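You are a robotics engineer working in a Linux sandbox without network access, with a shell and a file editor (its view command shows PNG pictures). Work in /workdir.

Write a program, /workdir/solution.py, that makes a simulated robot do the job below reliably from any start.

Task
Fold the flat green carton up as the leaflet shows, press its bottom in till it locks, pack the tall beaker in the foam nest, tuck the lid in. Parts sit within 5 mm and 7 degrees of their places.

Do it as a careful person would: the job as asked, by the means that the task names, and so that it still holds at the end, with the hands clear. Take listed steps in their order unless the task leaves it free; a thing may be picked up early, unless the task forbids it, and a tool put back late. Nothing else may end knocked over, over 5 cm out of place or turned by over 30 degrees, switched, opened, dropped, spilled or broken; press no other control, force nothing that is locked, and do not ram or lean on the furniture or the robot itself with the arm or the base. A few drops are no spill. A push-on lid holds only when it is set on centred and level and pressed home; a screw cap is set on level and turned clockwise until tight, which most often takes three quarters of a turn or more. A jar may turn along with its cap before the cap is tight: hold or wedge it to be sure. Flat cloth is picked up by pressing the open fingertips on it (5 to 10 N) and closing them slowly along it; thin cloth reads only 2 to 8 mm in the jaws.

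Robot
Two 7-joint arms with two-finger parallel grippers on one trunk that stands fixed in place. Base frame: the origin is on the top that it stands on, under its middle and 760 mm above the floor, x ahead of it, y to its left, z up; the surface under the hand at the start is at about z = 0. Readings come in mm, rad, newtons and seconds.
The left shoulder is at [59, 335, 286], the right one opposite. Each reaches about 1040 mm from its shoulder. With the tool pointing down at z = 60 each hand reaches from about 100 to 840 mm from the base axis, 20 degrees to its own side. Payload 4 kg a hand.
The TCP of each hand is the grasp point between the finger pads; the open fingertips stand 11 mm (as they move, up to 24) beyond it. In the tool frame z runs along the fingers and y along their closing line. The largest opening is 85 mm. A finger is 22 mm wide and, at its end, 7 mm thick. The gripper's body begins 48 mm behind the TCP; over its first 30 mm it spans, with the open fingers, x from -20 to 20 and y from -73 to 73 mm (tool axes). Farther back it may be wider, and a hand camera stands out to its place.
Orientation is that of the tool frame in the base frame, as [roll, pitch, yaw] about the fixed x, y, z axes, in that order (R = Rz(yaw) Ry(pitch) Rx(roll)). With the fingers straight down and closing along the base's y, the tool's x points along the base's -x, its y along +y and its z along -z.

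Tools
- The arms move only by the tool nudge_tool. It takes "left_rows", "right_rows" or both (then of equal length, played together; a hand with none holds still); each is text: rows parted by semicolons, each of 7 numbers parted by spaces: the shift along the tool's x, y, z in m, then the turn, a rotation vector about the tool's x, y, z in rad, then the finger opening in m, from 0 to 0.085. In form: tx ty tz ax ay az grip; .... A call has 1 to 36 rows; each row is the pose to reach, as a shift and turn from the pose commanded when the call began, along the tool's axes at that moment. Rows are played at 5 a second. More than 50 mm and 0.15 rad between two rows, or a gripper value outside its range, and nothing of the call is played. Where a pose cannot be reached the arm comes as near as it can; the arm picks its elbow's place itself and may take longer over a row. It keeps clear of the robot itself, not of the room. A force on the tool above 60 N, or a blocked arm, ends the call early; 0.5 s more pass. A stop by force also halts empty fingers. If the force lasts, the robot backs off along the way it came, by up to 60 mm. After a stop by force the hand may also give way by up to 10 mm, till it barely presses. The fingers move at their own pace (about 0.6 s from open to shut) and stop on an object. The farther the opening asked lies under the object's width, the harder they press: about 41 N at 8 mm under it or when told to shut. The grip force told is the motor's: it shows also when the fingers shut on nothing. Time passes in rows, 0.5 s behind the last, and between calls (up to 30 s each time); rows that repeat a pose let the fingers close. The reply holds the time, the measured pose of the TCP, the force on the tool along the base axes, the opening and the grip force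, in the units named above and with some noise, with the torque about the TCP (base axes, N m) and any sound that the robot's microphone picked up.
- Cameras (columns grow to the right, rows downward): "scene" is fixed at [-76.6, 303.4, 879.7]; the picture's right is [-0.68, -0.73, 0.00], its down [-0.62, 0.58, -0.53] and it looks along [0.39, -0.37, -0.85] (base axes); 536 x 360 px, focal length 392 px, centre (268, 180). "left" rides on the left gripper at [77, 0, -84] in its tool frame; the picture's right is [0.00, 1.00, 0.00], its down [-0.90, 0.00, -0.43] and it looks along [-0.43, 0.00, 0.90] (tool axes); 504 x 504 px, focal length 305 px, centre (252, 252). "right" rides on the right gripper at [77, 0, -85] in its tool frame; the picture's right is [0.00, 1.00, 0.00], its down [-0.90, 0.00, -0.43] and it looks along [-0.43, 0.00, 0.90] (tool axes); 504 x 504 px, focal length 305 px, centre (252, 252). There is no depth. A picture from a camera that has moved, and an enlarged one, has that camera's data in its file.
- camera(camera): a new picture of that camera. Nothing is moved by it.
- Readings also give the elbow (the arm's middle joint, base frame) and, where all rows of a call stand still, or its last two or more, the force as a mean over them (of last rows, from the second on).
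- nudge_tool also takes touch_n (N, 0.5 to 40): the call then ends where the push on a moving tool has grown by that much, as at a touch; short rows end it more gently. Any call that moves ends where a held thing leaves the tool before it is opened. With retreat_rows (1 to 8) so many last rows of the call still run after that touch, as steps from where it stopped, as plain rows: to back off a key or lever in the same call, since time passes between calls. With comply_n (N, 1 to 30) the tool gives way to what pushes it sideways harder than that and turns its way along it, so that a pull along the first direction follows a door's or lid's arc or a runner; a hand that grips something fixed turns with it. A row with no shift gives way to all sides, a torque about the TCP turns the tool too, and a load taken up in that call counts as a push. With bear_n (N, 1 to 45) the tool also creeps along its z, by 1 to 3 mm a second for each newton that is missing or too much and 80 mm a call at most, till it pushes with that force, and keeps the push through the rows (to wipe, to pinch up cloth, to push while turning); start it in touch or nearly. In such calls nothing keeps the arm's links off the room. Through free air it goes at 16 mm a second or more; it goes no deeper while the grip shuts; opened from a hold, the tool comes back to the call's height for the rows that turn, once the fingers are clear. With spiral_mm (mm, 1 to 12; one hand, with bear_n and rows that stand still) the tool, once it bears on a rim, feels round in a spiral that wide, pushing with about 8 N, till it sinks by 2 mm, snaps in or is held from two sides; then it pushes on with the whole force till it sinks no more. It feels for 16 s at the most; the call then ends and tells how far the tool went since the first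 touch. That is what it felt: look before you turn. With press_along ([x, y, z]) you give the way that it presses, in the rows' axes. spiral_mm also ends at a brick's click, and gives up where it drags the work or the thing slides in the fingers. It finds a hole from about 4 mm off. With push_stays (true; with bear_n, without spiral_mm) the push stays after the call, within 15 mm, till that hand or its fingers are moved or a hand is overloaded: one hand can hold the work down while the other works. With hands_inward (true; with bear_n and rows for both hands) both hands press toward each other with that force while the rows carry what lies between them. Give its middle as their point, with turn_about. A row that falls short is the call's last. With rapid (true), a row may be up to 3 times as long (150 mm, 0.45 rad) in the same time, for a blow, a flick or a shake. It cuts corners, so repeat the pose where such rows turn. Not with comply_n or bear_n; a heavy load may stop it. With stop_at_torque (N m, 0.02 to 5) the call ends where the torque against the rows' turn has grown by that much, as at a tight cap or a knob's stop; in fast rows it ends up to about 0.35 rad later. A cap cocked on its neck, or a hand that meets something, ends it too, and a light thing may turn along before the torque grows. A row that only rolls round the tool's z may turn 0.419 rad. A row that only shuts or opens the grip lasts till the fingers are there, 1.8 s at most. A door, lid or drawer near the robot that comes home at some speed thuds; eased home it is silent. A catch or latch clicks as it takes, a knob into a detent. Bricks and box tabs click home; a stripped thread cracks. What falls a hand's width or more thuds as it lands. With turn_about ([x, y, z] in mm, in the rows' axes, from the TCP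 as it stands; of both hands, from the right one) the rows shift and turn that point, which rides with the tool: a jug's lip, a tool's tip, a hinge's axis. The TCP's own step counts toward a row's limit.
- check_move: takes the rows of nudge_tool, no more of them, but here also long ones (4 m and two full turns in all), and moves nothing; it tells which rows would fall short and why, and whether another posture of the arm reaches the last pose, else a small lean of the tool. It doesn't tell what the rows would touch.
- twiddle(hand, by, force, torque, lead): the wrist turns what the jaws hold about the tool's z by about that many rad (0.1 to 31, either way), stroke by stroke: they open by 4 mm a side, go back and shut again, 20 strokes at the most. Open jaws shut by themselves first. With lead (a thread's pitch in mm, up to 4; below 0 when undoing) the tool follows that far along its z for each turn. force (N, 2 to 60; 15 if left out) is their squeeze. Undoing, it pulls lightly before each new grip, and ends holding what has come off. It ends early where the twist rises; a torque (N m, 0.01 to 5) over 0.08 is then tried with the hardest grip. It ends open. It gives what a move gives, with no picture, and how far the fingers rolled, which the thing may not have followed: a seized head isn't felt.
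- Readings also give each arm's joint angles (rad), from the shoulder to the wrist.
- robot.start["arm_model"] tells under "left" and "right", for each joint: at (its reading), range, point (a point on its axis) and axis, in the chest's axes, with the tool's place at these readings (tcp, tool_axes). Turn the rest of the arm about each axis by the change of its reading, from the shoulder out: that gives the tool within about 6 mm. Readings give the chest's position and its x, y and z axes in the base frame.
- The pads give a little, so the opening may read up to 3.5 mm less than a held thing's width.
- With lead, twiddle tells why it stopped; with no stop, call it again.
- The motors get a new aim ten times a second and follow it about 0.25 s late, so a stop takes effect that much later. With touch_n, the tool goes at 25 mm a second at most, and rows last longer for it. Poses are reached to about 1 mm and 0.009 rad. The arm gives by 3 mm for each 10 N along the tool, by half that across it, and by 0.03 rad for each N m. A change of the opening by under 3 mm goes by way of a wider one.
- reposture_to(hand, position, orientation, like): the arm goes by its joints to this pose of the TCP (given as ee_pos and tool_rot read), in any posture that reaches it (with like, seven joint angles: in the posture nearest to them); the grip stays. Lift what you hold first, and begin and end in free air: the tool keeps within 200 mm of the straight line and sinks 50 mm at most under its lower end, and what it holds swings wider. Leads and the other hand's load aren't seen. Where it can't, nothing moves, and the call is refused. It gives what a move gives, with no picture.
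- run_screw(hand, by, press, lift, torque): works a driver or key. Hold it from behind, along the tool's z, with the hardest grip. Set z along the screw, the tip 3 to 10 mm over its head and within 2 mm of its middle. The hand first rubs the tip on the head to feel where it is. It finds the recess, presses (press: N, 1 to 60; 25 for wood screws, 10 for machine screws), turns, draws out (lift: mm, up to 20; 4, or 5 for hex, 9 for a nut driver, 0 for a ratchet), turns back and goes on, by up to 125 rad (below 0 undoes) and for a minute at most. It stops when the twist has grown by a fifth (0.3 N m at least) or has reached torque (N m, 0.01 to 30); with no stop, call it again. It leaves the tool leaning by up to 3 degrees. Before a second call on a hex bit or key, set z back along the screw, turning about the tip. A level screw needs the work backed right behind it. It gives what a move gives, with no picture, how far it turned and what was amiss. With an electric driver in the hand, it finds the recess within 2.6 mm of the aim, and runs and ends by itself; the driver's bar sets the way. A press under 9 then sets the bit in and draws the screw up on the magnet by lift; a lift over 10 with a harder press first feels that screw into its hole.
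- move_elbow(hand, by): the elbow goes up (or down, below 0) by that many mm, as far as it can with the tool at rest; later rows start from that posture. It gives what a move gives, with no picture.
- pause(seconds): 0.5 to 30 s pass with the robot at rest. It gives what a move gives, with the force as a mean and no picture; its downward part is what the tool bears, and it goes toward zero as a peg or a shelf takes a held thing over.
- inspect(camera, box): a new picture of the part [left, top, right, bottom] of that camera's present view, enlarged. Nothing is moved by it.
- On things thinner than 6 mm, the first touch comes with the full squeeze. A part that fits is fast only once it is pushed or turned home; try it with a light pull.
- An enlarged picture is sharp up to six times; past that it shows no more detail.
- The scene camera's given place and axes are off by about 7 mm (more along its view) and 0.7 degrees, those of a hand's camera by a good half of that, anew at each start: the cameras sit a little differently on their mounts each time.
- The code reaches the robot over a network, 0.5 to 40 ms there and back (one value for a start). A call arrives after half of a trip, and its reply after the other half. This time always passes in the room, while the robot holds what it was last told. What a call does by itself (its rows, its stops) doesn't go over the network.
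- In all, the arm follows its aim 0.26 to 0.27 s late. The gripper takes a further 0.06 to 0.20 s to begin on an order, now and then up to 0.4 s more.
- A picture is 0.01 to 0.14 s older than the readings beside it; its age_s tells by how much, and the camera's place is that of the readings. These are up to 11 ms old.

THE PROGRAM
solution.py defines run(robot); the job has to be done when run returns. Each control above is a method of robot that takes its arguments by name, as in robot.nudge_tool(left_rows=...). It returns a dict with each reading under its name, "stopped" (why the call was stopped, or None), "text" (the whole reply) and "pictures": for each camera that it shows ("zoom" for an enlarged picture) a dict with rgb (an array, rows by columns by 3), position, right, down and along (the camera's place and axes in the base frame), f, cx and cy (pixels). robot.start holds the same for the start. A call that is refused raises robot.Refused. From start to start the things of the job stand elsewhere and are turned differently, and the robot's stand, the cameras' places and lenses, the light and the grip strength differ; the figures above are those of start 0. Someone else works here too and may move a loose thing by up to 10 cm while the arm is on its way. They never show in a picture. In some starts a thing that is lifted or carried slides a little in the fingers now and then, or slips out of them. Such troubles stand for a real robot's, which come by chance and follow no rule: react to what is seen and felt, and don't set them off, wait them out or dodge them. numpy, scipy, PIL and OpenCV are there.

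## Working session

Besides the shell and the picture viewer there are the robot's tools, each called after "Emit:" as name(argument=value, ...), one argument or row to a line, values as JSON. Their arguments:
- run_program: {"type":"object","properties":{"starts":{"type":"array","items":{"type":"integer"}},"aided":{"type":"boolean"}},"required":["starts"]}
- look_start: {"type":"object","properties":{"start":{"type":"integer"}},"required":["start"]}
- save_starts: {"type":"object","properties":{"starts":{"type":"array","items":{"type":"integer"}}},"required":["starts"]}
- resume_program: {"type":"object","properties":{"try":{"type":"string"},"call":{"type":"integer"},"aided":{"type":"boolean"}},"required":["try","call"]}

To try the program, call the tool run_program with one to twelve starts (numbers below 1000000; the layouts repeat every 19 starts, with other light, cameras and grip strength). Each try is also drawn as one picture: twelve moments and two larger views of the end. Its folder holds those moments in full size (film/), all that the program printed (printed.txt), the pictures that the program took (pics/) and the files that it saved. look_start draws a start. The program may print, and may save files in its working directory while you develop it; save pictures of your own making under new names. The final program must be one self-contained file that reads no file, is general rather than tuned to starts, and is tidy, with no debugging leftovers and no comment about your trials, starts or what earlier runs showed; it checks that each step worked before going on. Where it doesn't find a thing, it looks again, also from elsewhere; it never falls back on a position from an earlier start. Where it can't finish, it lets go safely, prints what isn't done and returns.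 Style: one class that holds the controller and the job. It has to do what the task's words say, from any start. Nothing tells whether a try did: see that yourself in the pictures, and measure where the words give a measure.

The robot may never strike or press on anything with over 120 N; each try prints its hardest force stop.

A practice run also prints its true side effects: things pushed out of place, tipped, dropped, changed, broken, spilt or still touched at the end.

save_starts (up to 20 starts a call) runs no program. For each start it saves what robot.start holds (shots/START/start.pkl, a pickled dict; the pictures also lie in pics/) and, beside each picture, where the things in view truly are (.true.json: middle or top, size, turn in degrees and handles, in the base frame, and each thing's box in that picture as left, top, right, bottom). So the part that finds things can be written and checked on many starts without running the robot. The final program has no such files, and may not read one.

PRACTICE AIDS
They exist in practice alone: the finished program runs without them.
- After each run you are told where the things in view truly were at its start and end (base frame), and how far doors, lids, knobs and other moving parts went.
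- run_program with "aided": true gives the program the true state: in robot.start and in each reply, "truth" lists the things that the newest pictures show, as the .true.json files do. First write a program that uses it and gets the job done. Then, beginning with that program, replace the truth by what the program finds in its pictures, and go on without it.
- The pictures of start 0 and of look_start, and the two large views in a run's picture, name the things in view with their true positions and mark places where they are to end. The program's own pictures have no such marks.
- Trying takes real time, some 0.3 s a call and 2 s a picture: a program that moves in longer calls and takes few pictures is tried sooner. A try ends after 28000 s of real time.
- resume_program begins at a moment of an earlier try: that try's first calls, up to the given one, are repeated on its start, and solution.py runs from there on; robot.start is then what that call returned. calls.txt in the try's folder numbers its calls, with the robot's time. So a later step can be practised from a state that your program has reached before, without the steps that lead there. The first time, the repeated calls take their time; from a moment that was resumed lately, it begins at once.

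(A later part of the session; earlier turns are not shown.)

```bash
cd /workdir && cmp solution.py runs/083_start8032/solution.py && echo "same as tried"; for s in 8036 8040 8041 8030; do echo "== $s"; awk '{print $2,$3,$4,$5}' runs/083_start$s/calls.txt | head -3; done; head -5 runs/083_start8036/calls.txt | cut -c1-200; for s in 8030 8036 8040 8041; do echo $s; ls runs/083_start$s/pics/*.png | xargs -n1 basename | sed 's/.png//' | tr '\n' ' '; echo; done
```

```text
same as tried
== 8036
2.8 s nudge_tool 
4.5 s nudge_tool 
5.2 s nudge_tool 
== 8040
2.8 s nudge_tool 
4.7 s nudge_tool 
5.4 s nudge_tool 
== 8041
2.6 s nudge_tool 
4.5 s nudge_tool 
5.2 s nudge_tool 
== 8030
2.6 s nudge_tool 
4.5 s nudge_tool 
6.3 s move_elbow 
1 2.8 s nudge_tool
2 4.5 s nudge_tool
3 5.2 s nudge_tool
4 6.2 s pause
5 6.2 s camera
8030
000_left 000_right 000_scene 007_left 008_right 013_left 014_right 017_left 018_right 022_left 023_right 030_left 045_right 048_right 059_left 060_right 065_right 069_left 072_left 082_right 086_left 089_left 104_right 107_left 110_left 120_right 123_left 127_left 133_left 155_left 164_left 170_left 181_left 193_left 197_left 207_left 219_left 239_left 249_left 267_left 
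8036
000_left 000_right 000_scene 006_left 007_right 013_left 014_right 017_left 018_right 022_left 023_right 039_left 044_left 061_right 064_right 075_left 076_right 081_right 085_left 088_left 097_right 100_left 103_left 117_right 120_left 123_left 133_right 136_left 139_left 145_left 167_left 176_left 179_left 189_left 201_left 207_right 223_right 228_left 237_left 249_left 265_left 275_left 294_left 
8040
000_left 000_right 000_scene 006_left 007_right 013_left 014_right 017_left 018_right 022_left 023_right 030_left 046_right 050_right 061_left 062_right 069_right 072_left 075_left 085_right 088_left 092_left 105_right 109_left 112_left 122_right 125_left 128_left 134_left 156_left 165_left 171_left 182_left 194_left 200_right 216_right 221_left 230_left 242_left 260_left 269_left 288_left 
8041
000_left 000_right 000_scene 006_left 007_right 012_left 013_right 016_left 017_right 021_left 022_right 029_left 045_right 048_right 059_left 060_right 067_right 070_left 073_left 083_right 087_left 090_left 105_right 108_left 111_left 121_right 124_left 128_left 134_left 155_left 165_left 171_left 182_left 194_left 200_right 217_right 222_left 231_left 243_left 261_left 270_left 289_left 
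```

View /workdir/runs/083_start8032/film.png

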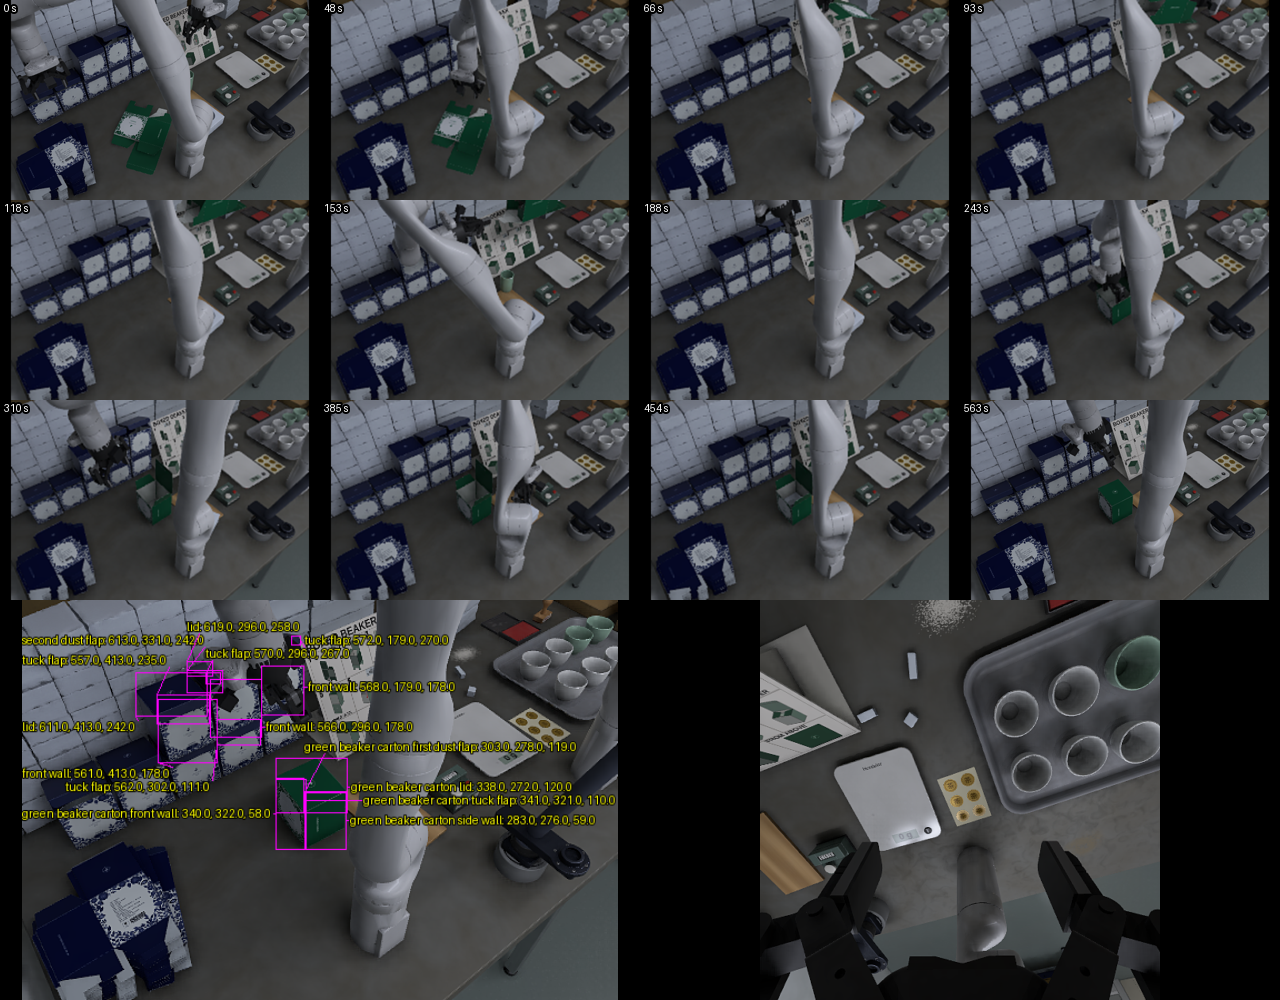

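```bash
cd /workdir && sed -n 1549,1639p solution.py
```

```text
    # ------------------------------------------------------------------ the job

    def next_step(self):
        """What has to be done next, going by how things are, or None if the job is done."""
        if not self.surveyed:
            return self.survey
        folds = self.carton.angles
        if self.holding['right'] == 'carton':
            return self.stand_box if folds['tongue'] > 80 else self.fold_bottom
        if 'tipped beaker' in self.holding.values():
            return self.stand_beaker
        if self.holding['left']:
            return {'carton': self.open_tube, 'nest': self.insert_nest, 'tipped nest': self.lay_nest,
                    'beaker': self.insert_beaker}[self.holding['left']]
        if not self.standing():
            return self.pick_carton
        if self.closed:
            return None
        if self.misplaced() and self.tries['move_box'] < 3:
            return self.move_box
        if 'nest' not in self.packed:
            if max(folds['dust1'], folds['dust2']) > -11 and self.tries['flare_flaps'] < 2:
                return self.flare_flaps
            return self.pick_nest if self.nest[2, 2] > 0.7 else self.pick_tipped_nest
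        if 'beaker' not in self.packed:
            ready = self.beaker[2, 2] > cos(14) and self.takes_upright(self.beaker[:3, 3])
            return self.pick_beaker if ready else self.pick_tipped_beaker
        if folds['tuck'] < 55:
            return self.bend_tuck
        return self.fold_dust_flaps if min(folds['dust1'], folds['dust2']) < 35 else self.close_lid

    def recover(self):
        """The empty hands back off and rise. Unless the carton is held, the table is looked over anew."""
        self.settle()
        for hand in HANDS:
            if self.holding[hand] and not self.holds(hand):
                self.holding[hand] = None
            if self.aim[hand][2, 3] > 380 and 'carton' not in self.holding.values():
                continue
            if not self.holding[hand]:
                wider = min(85, max(self.grip[hand], self.opening(hand) + 14))
                why = self.play({hand: [wider, wider, self.aim[hand] @ shift(-90 * Z)]}, speed=15)
                if why == self.SHORT and self.aim[hand][2, 3] > 200:
                    self.reposture(hand, self.PARK[hand])
            elif self.holding[hand] != 'carton':
                self.play({hand: [self.lifted(hand, self.aim[hand], 330)]}, speed=15)
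        self.surveyed = 'carton' in self.holding.values()

    def set_down(self, hand):
        """Lowers what a hand holds onto bare table and lets go."""
        middle = carried(self.carton.pose, (-30, 25, 0)) if self.holding[hand] == 'carton' else self.aim[hand][:3, 3]
        spots, room = self.free_spots()
        costs = 0.05 * np.linalg.norm(spots - middle, axis=1) - np.minimum(room, 150)
        options = [(cost, shift((spot - middle)[:2], 200 - self.aim[hand][2, 3]) @ self.aim[hand], None)
                   for cost, spot in zip(costs, spots)]
        above, _ = self.choose(hand, options, 0)
        self.travel(hand, above)
        self.feel(hand, shift(-175 * Z) @ above, limit=3)
        self.holding[hand] = None

    def give_up(self):
        """Lets go safely and tells what is not done."""
        for hand in HANDS:
            if self.holding[hand]:
                self.attempt(lambda: self.set_down(hand))
        self.attempt(self.recover)
        locked = self.carton is not None and self.carton.angles['tongue'] > 80
        done = {'fold the carton and lock its bottom': locked, 'put the nest in': 'nest' in self.packed,
                'put the beaker in': 'beaker' in self.packed, 'tuck the lid in': False}
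        print('Not done: %s.' % '; '.join(task for task in done if not done[task]))

    def attempt(self, step):
        """Runs a step and tells whether it worked."""
        try:
            step()
        except (RuntimeError, self.robot.Refused, ValueError, IndexError, cv2.error) as trouble:
            print('%s: %s' % (step.__name__.replace('_', ' '), trouble))
            return False
        return True

    def work(self):
        while step := self.next_step():
            self.tries[step.__name__] += 1
            if self.tries[step.__name__] > {'survey': 14, 'close_lid': 9}.get(step.__name__, 5):
                return self.give_up()
            if not self.attempt(step):
                self.attempt(self.recover)


def run(robot):
    Packer(robot).work()
```

```bash
cd /workdir && python - <<'E'
from PIL import Image, ImageDraw
import numpy as np
L=[('8036',['201_left','207_right','223_right','228_left']),('8040',['194_left','200_right','216_right','221_left']),('8041',['194_left','200_right','217_right','222_left'])]
M=Image.new('RGB',(4*380,3*380))
for i,(s,fs) in enumerate(L):
    for j,f in enumerate(fs):
        im=Image.open(f'runs/083_start{s}/pics/{f}.png').convert('RGB').resize((380,380))
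        im=Image.fromarray((255*(np.asarray(im)/255.)**(1/1.5)).astype('uint8'))
        ImageDraw.Draw(im).text((4,4),s+' '+f,fill=(255,255,0)); M.paste(im,(j*380,i*380))
M.save('tmp/b.png')
E
grep -n "def takes_upright" -A14 solution.py; grep -n "def pick_tipped_beaker" -A12 solution.py
```

```text
1368:    def takes_upright(self, spot):
1369-        """Whether the left hand can take a beaker that stands on this spot from above."""
1370-        return all(self.in_reach('left', shift(spot[:2], height) @ downward(0)) for height in (70, 270))
1371-
1372-    def tipped_grip(self, slant, roll):
1373-        """Across the tipped beaker, the tool so many degrees from its axis. Roll 1 has the camera to its mouth."""
1374-        axis = self.beaker[:3, 2]
1375-        across = unit(np.cross(axis, Z + 1e-3 * X))
1376-        spot = carried(self.beaker, (10 + 0.4 * max(0, slant - 50)) * Z)
1377-        return shift(spot) @ spin(across * slant) @ aimed(-axis, across * roll) @ shift(-10 * Z)
1378-
1379-    def pick_tipped_beaker(self):
1380-        """Takes a beaker that is tipped, or too far off for the left hand, from its side.
1381-
1382-        The nearer hand tries first. Where that fails, they take turns."""
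1379:    def pick_tipped_beaker(self):
1380-        """Takes a beaker that is tipped, or too far off for the left hand, from its side.
1381-
1382-        The nearer hand tries first. Where that fails, they take turns."""
1383-        failures = self.tries['pick_tipped_beaker'] - self.tries['stand_beaker'] - 1
1384-        hand = HANDS[(int(self.beaker[1, 3] < -20) + failures) % 2]
1385-        self.travel(HANDS[hand == 'left'], self.PARK[HANDS[hand == 'left']], 85)
1386-        ways = [(slant, 1) for slant in range(30, 91, 10)] + [(slant, -1) for slant in (30, 40, 50, 60)]
1387-        options = [(abs(slant - 45) + 3 * max(0, slant - 60) + 15 * (roll < 0), self.tipped_grip(slant, roll),
1388-                    (slant, roll)) for slant, roll in ways]
1389-        grip, way = self.choose(hand, options, 85, ignore=('beaker',), height=self.CRUISE)
1390-        self.travel(hand, grip @ shift(-110 * Z), 85)
1391-        self.settle()
```

View /workdir/tmp/b.png

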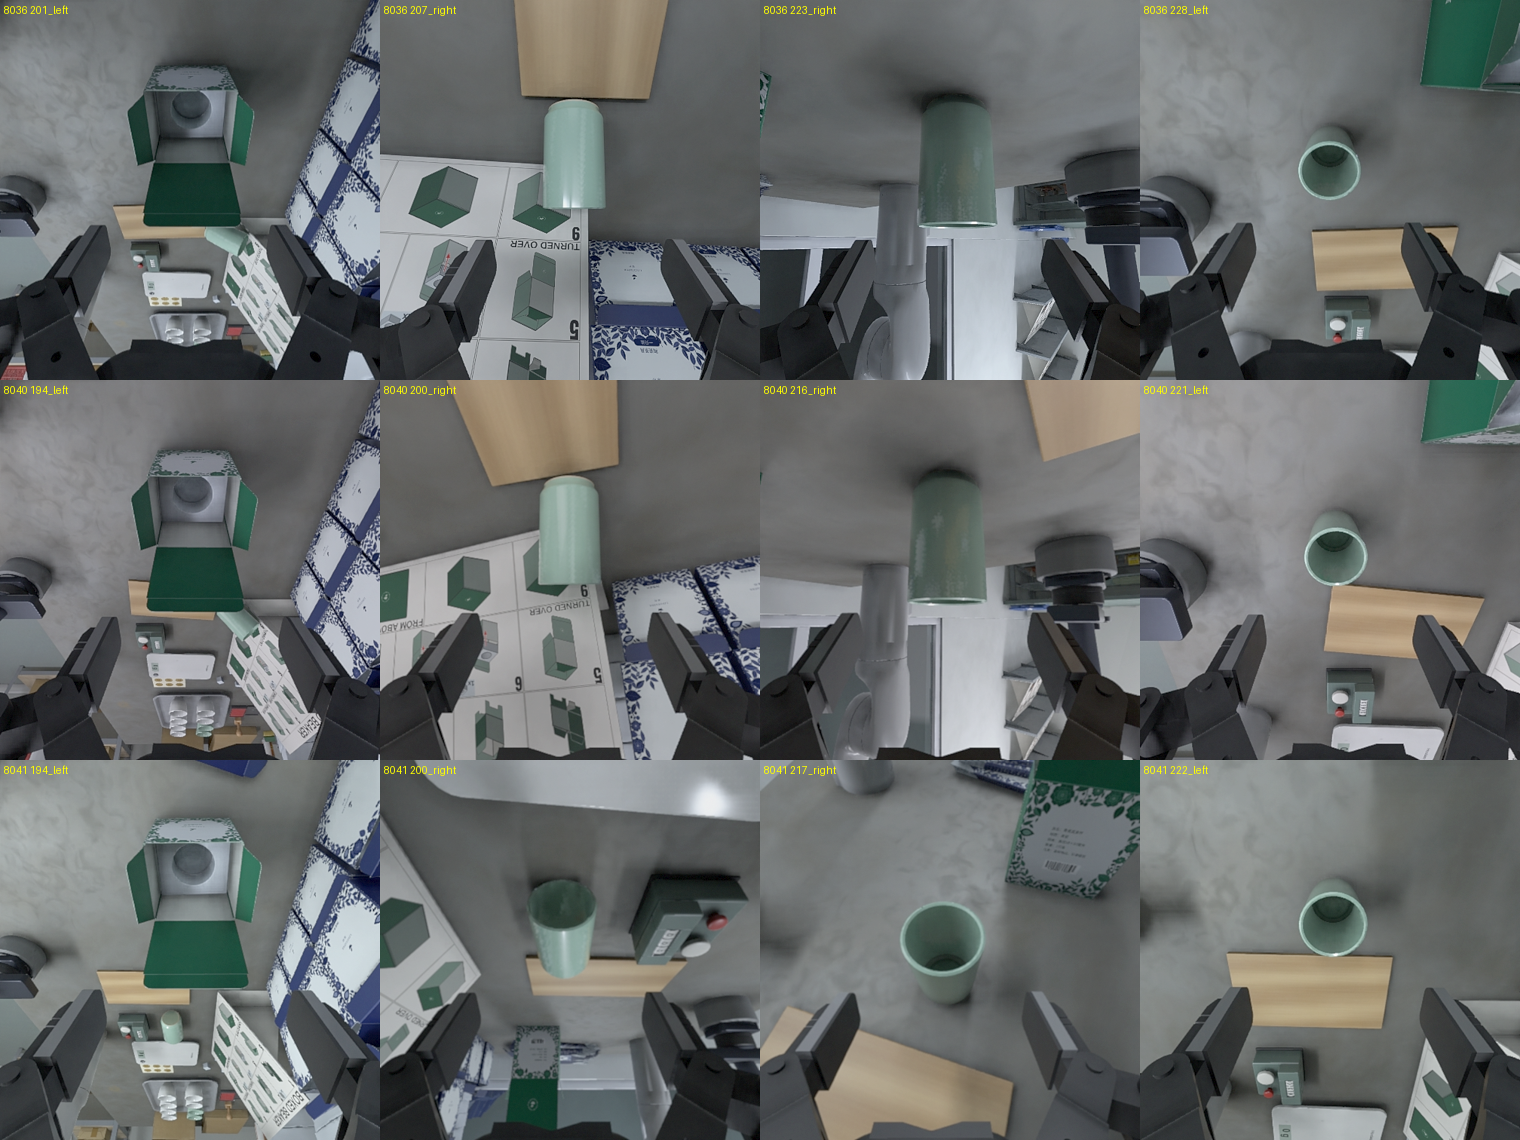

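```bash
cd /workdir && python - <<'E'
from PIL import Image, ImageDraw
import numpy as np
L=[('8036',['000_right','007_right','014_right','023_right']),('8040',['000_right','007_right','014_right','023_right']),('8041',['000_right','007_right','013_right','022_right'])]
M=Image.new('RGB',(4*380,3*380))
for i,(s,fs) in enumerate(L):
    for j,f in enumerate(fs):
        im=Image.open(f'runs/083_start{s}/pics/{f}.png').convert('RGB').resize((380,380))
        im=Image.fromarray((255*(np.asarray(im)/255.)**(1/1.5)).astype('uint8'))
        ImageDraw.Draw(im).text((4,4),s+' '+f,fill=(255,255,0)); M.paste(im,(j*380,i*380))
M.save('tmp/b.png')
E
```

```text
(no output)
```

View /workdir/tmp/b.png

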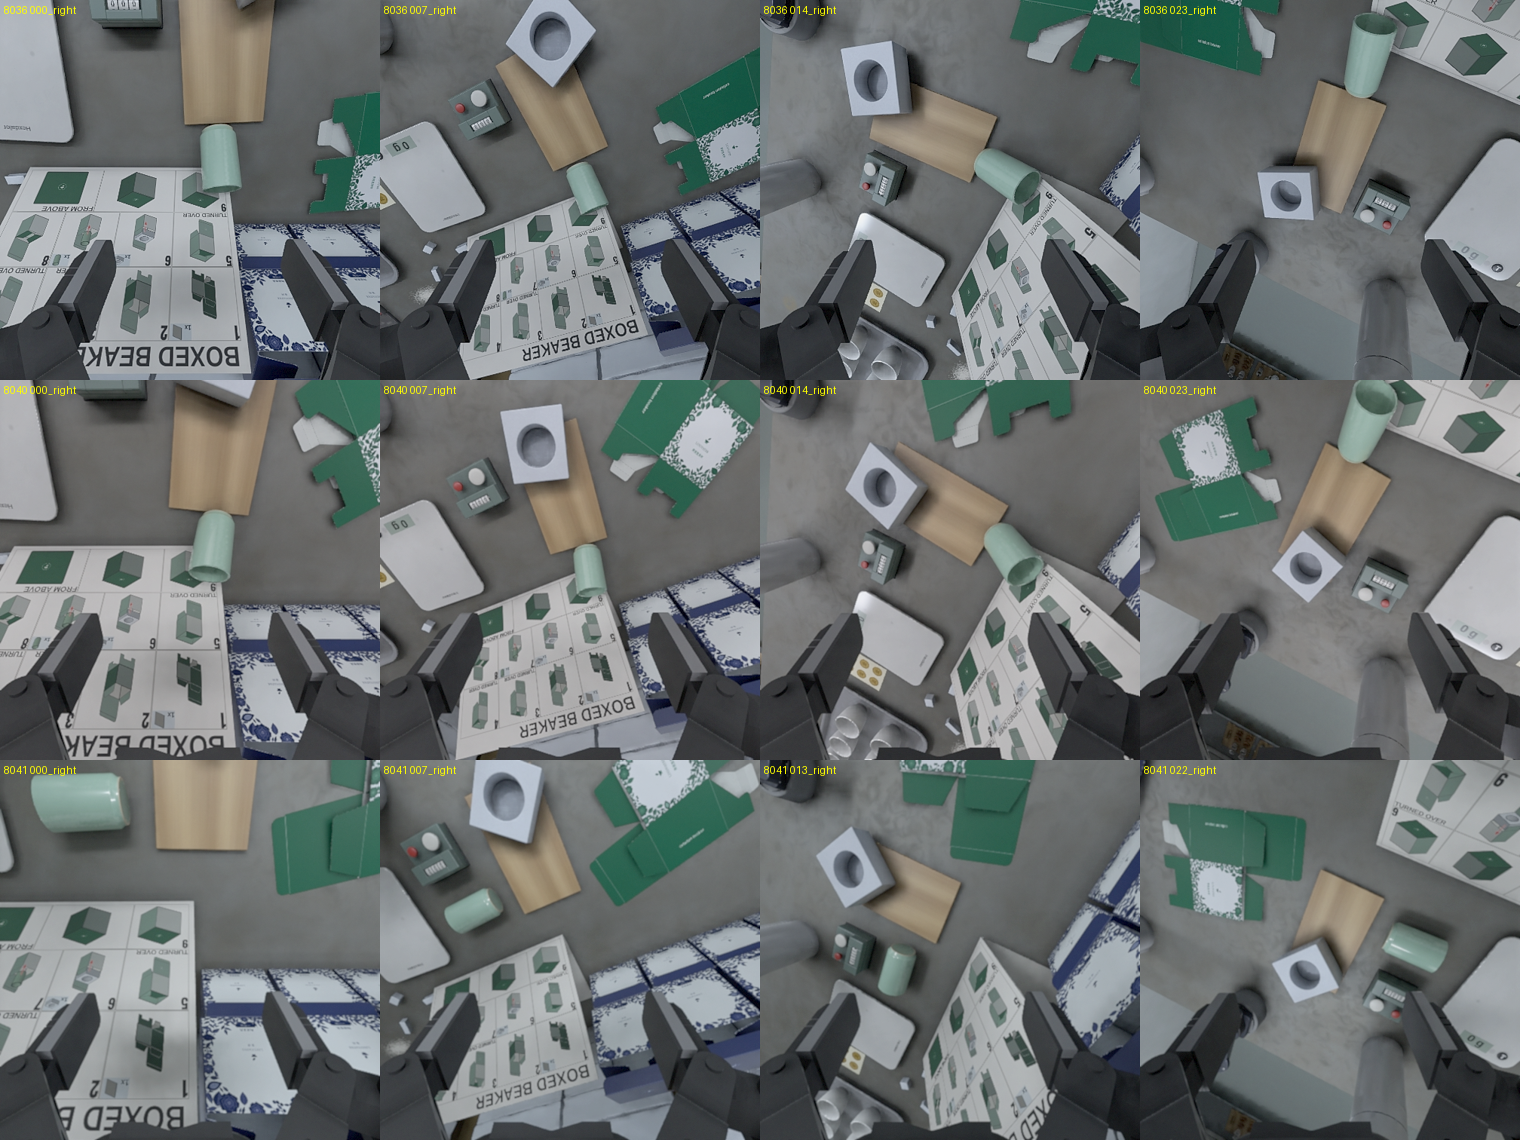

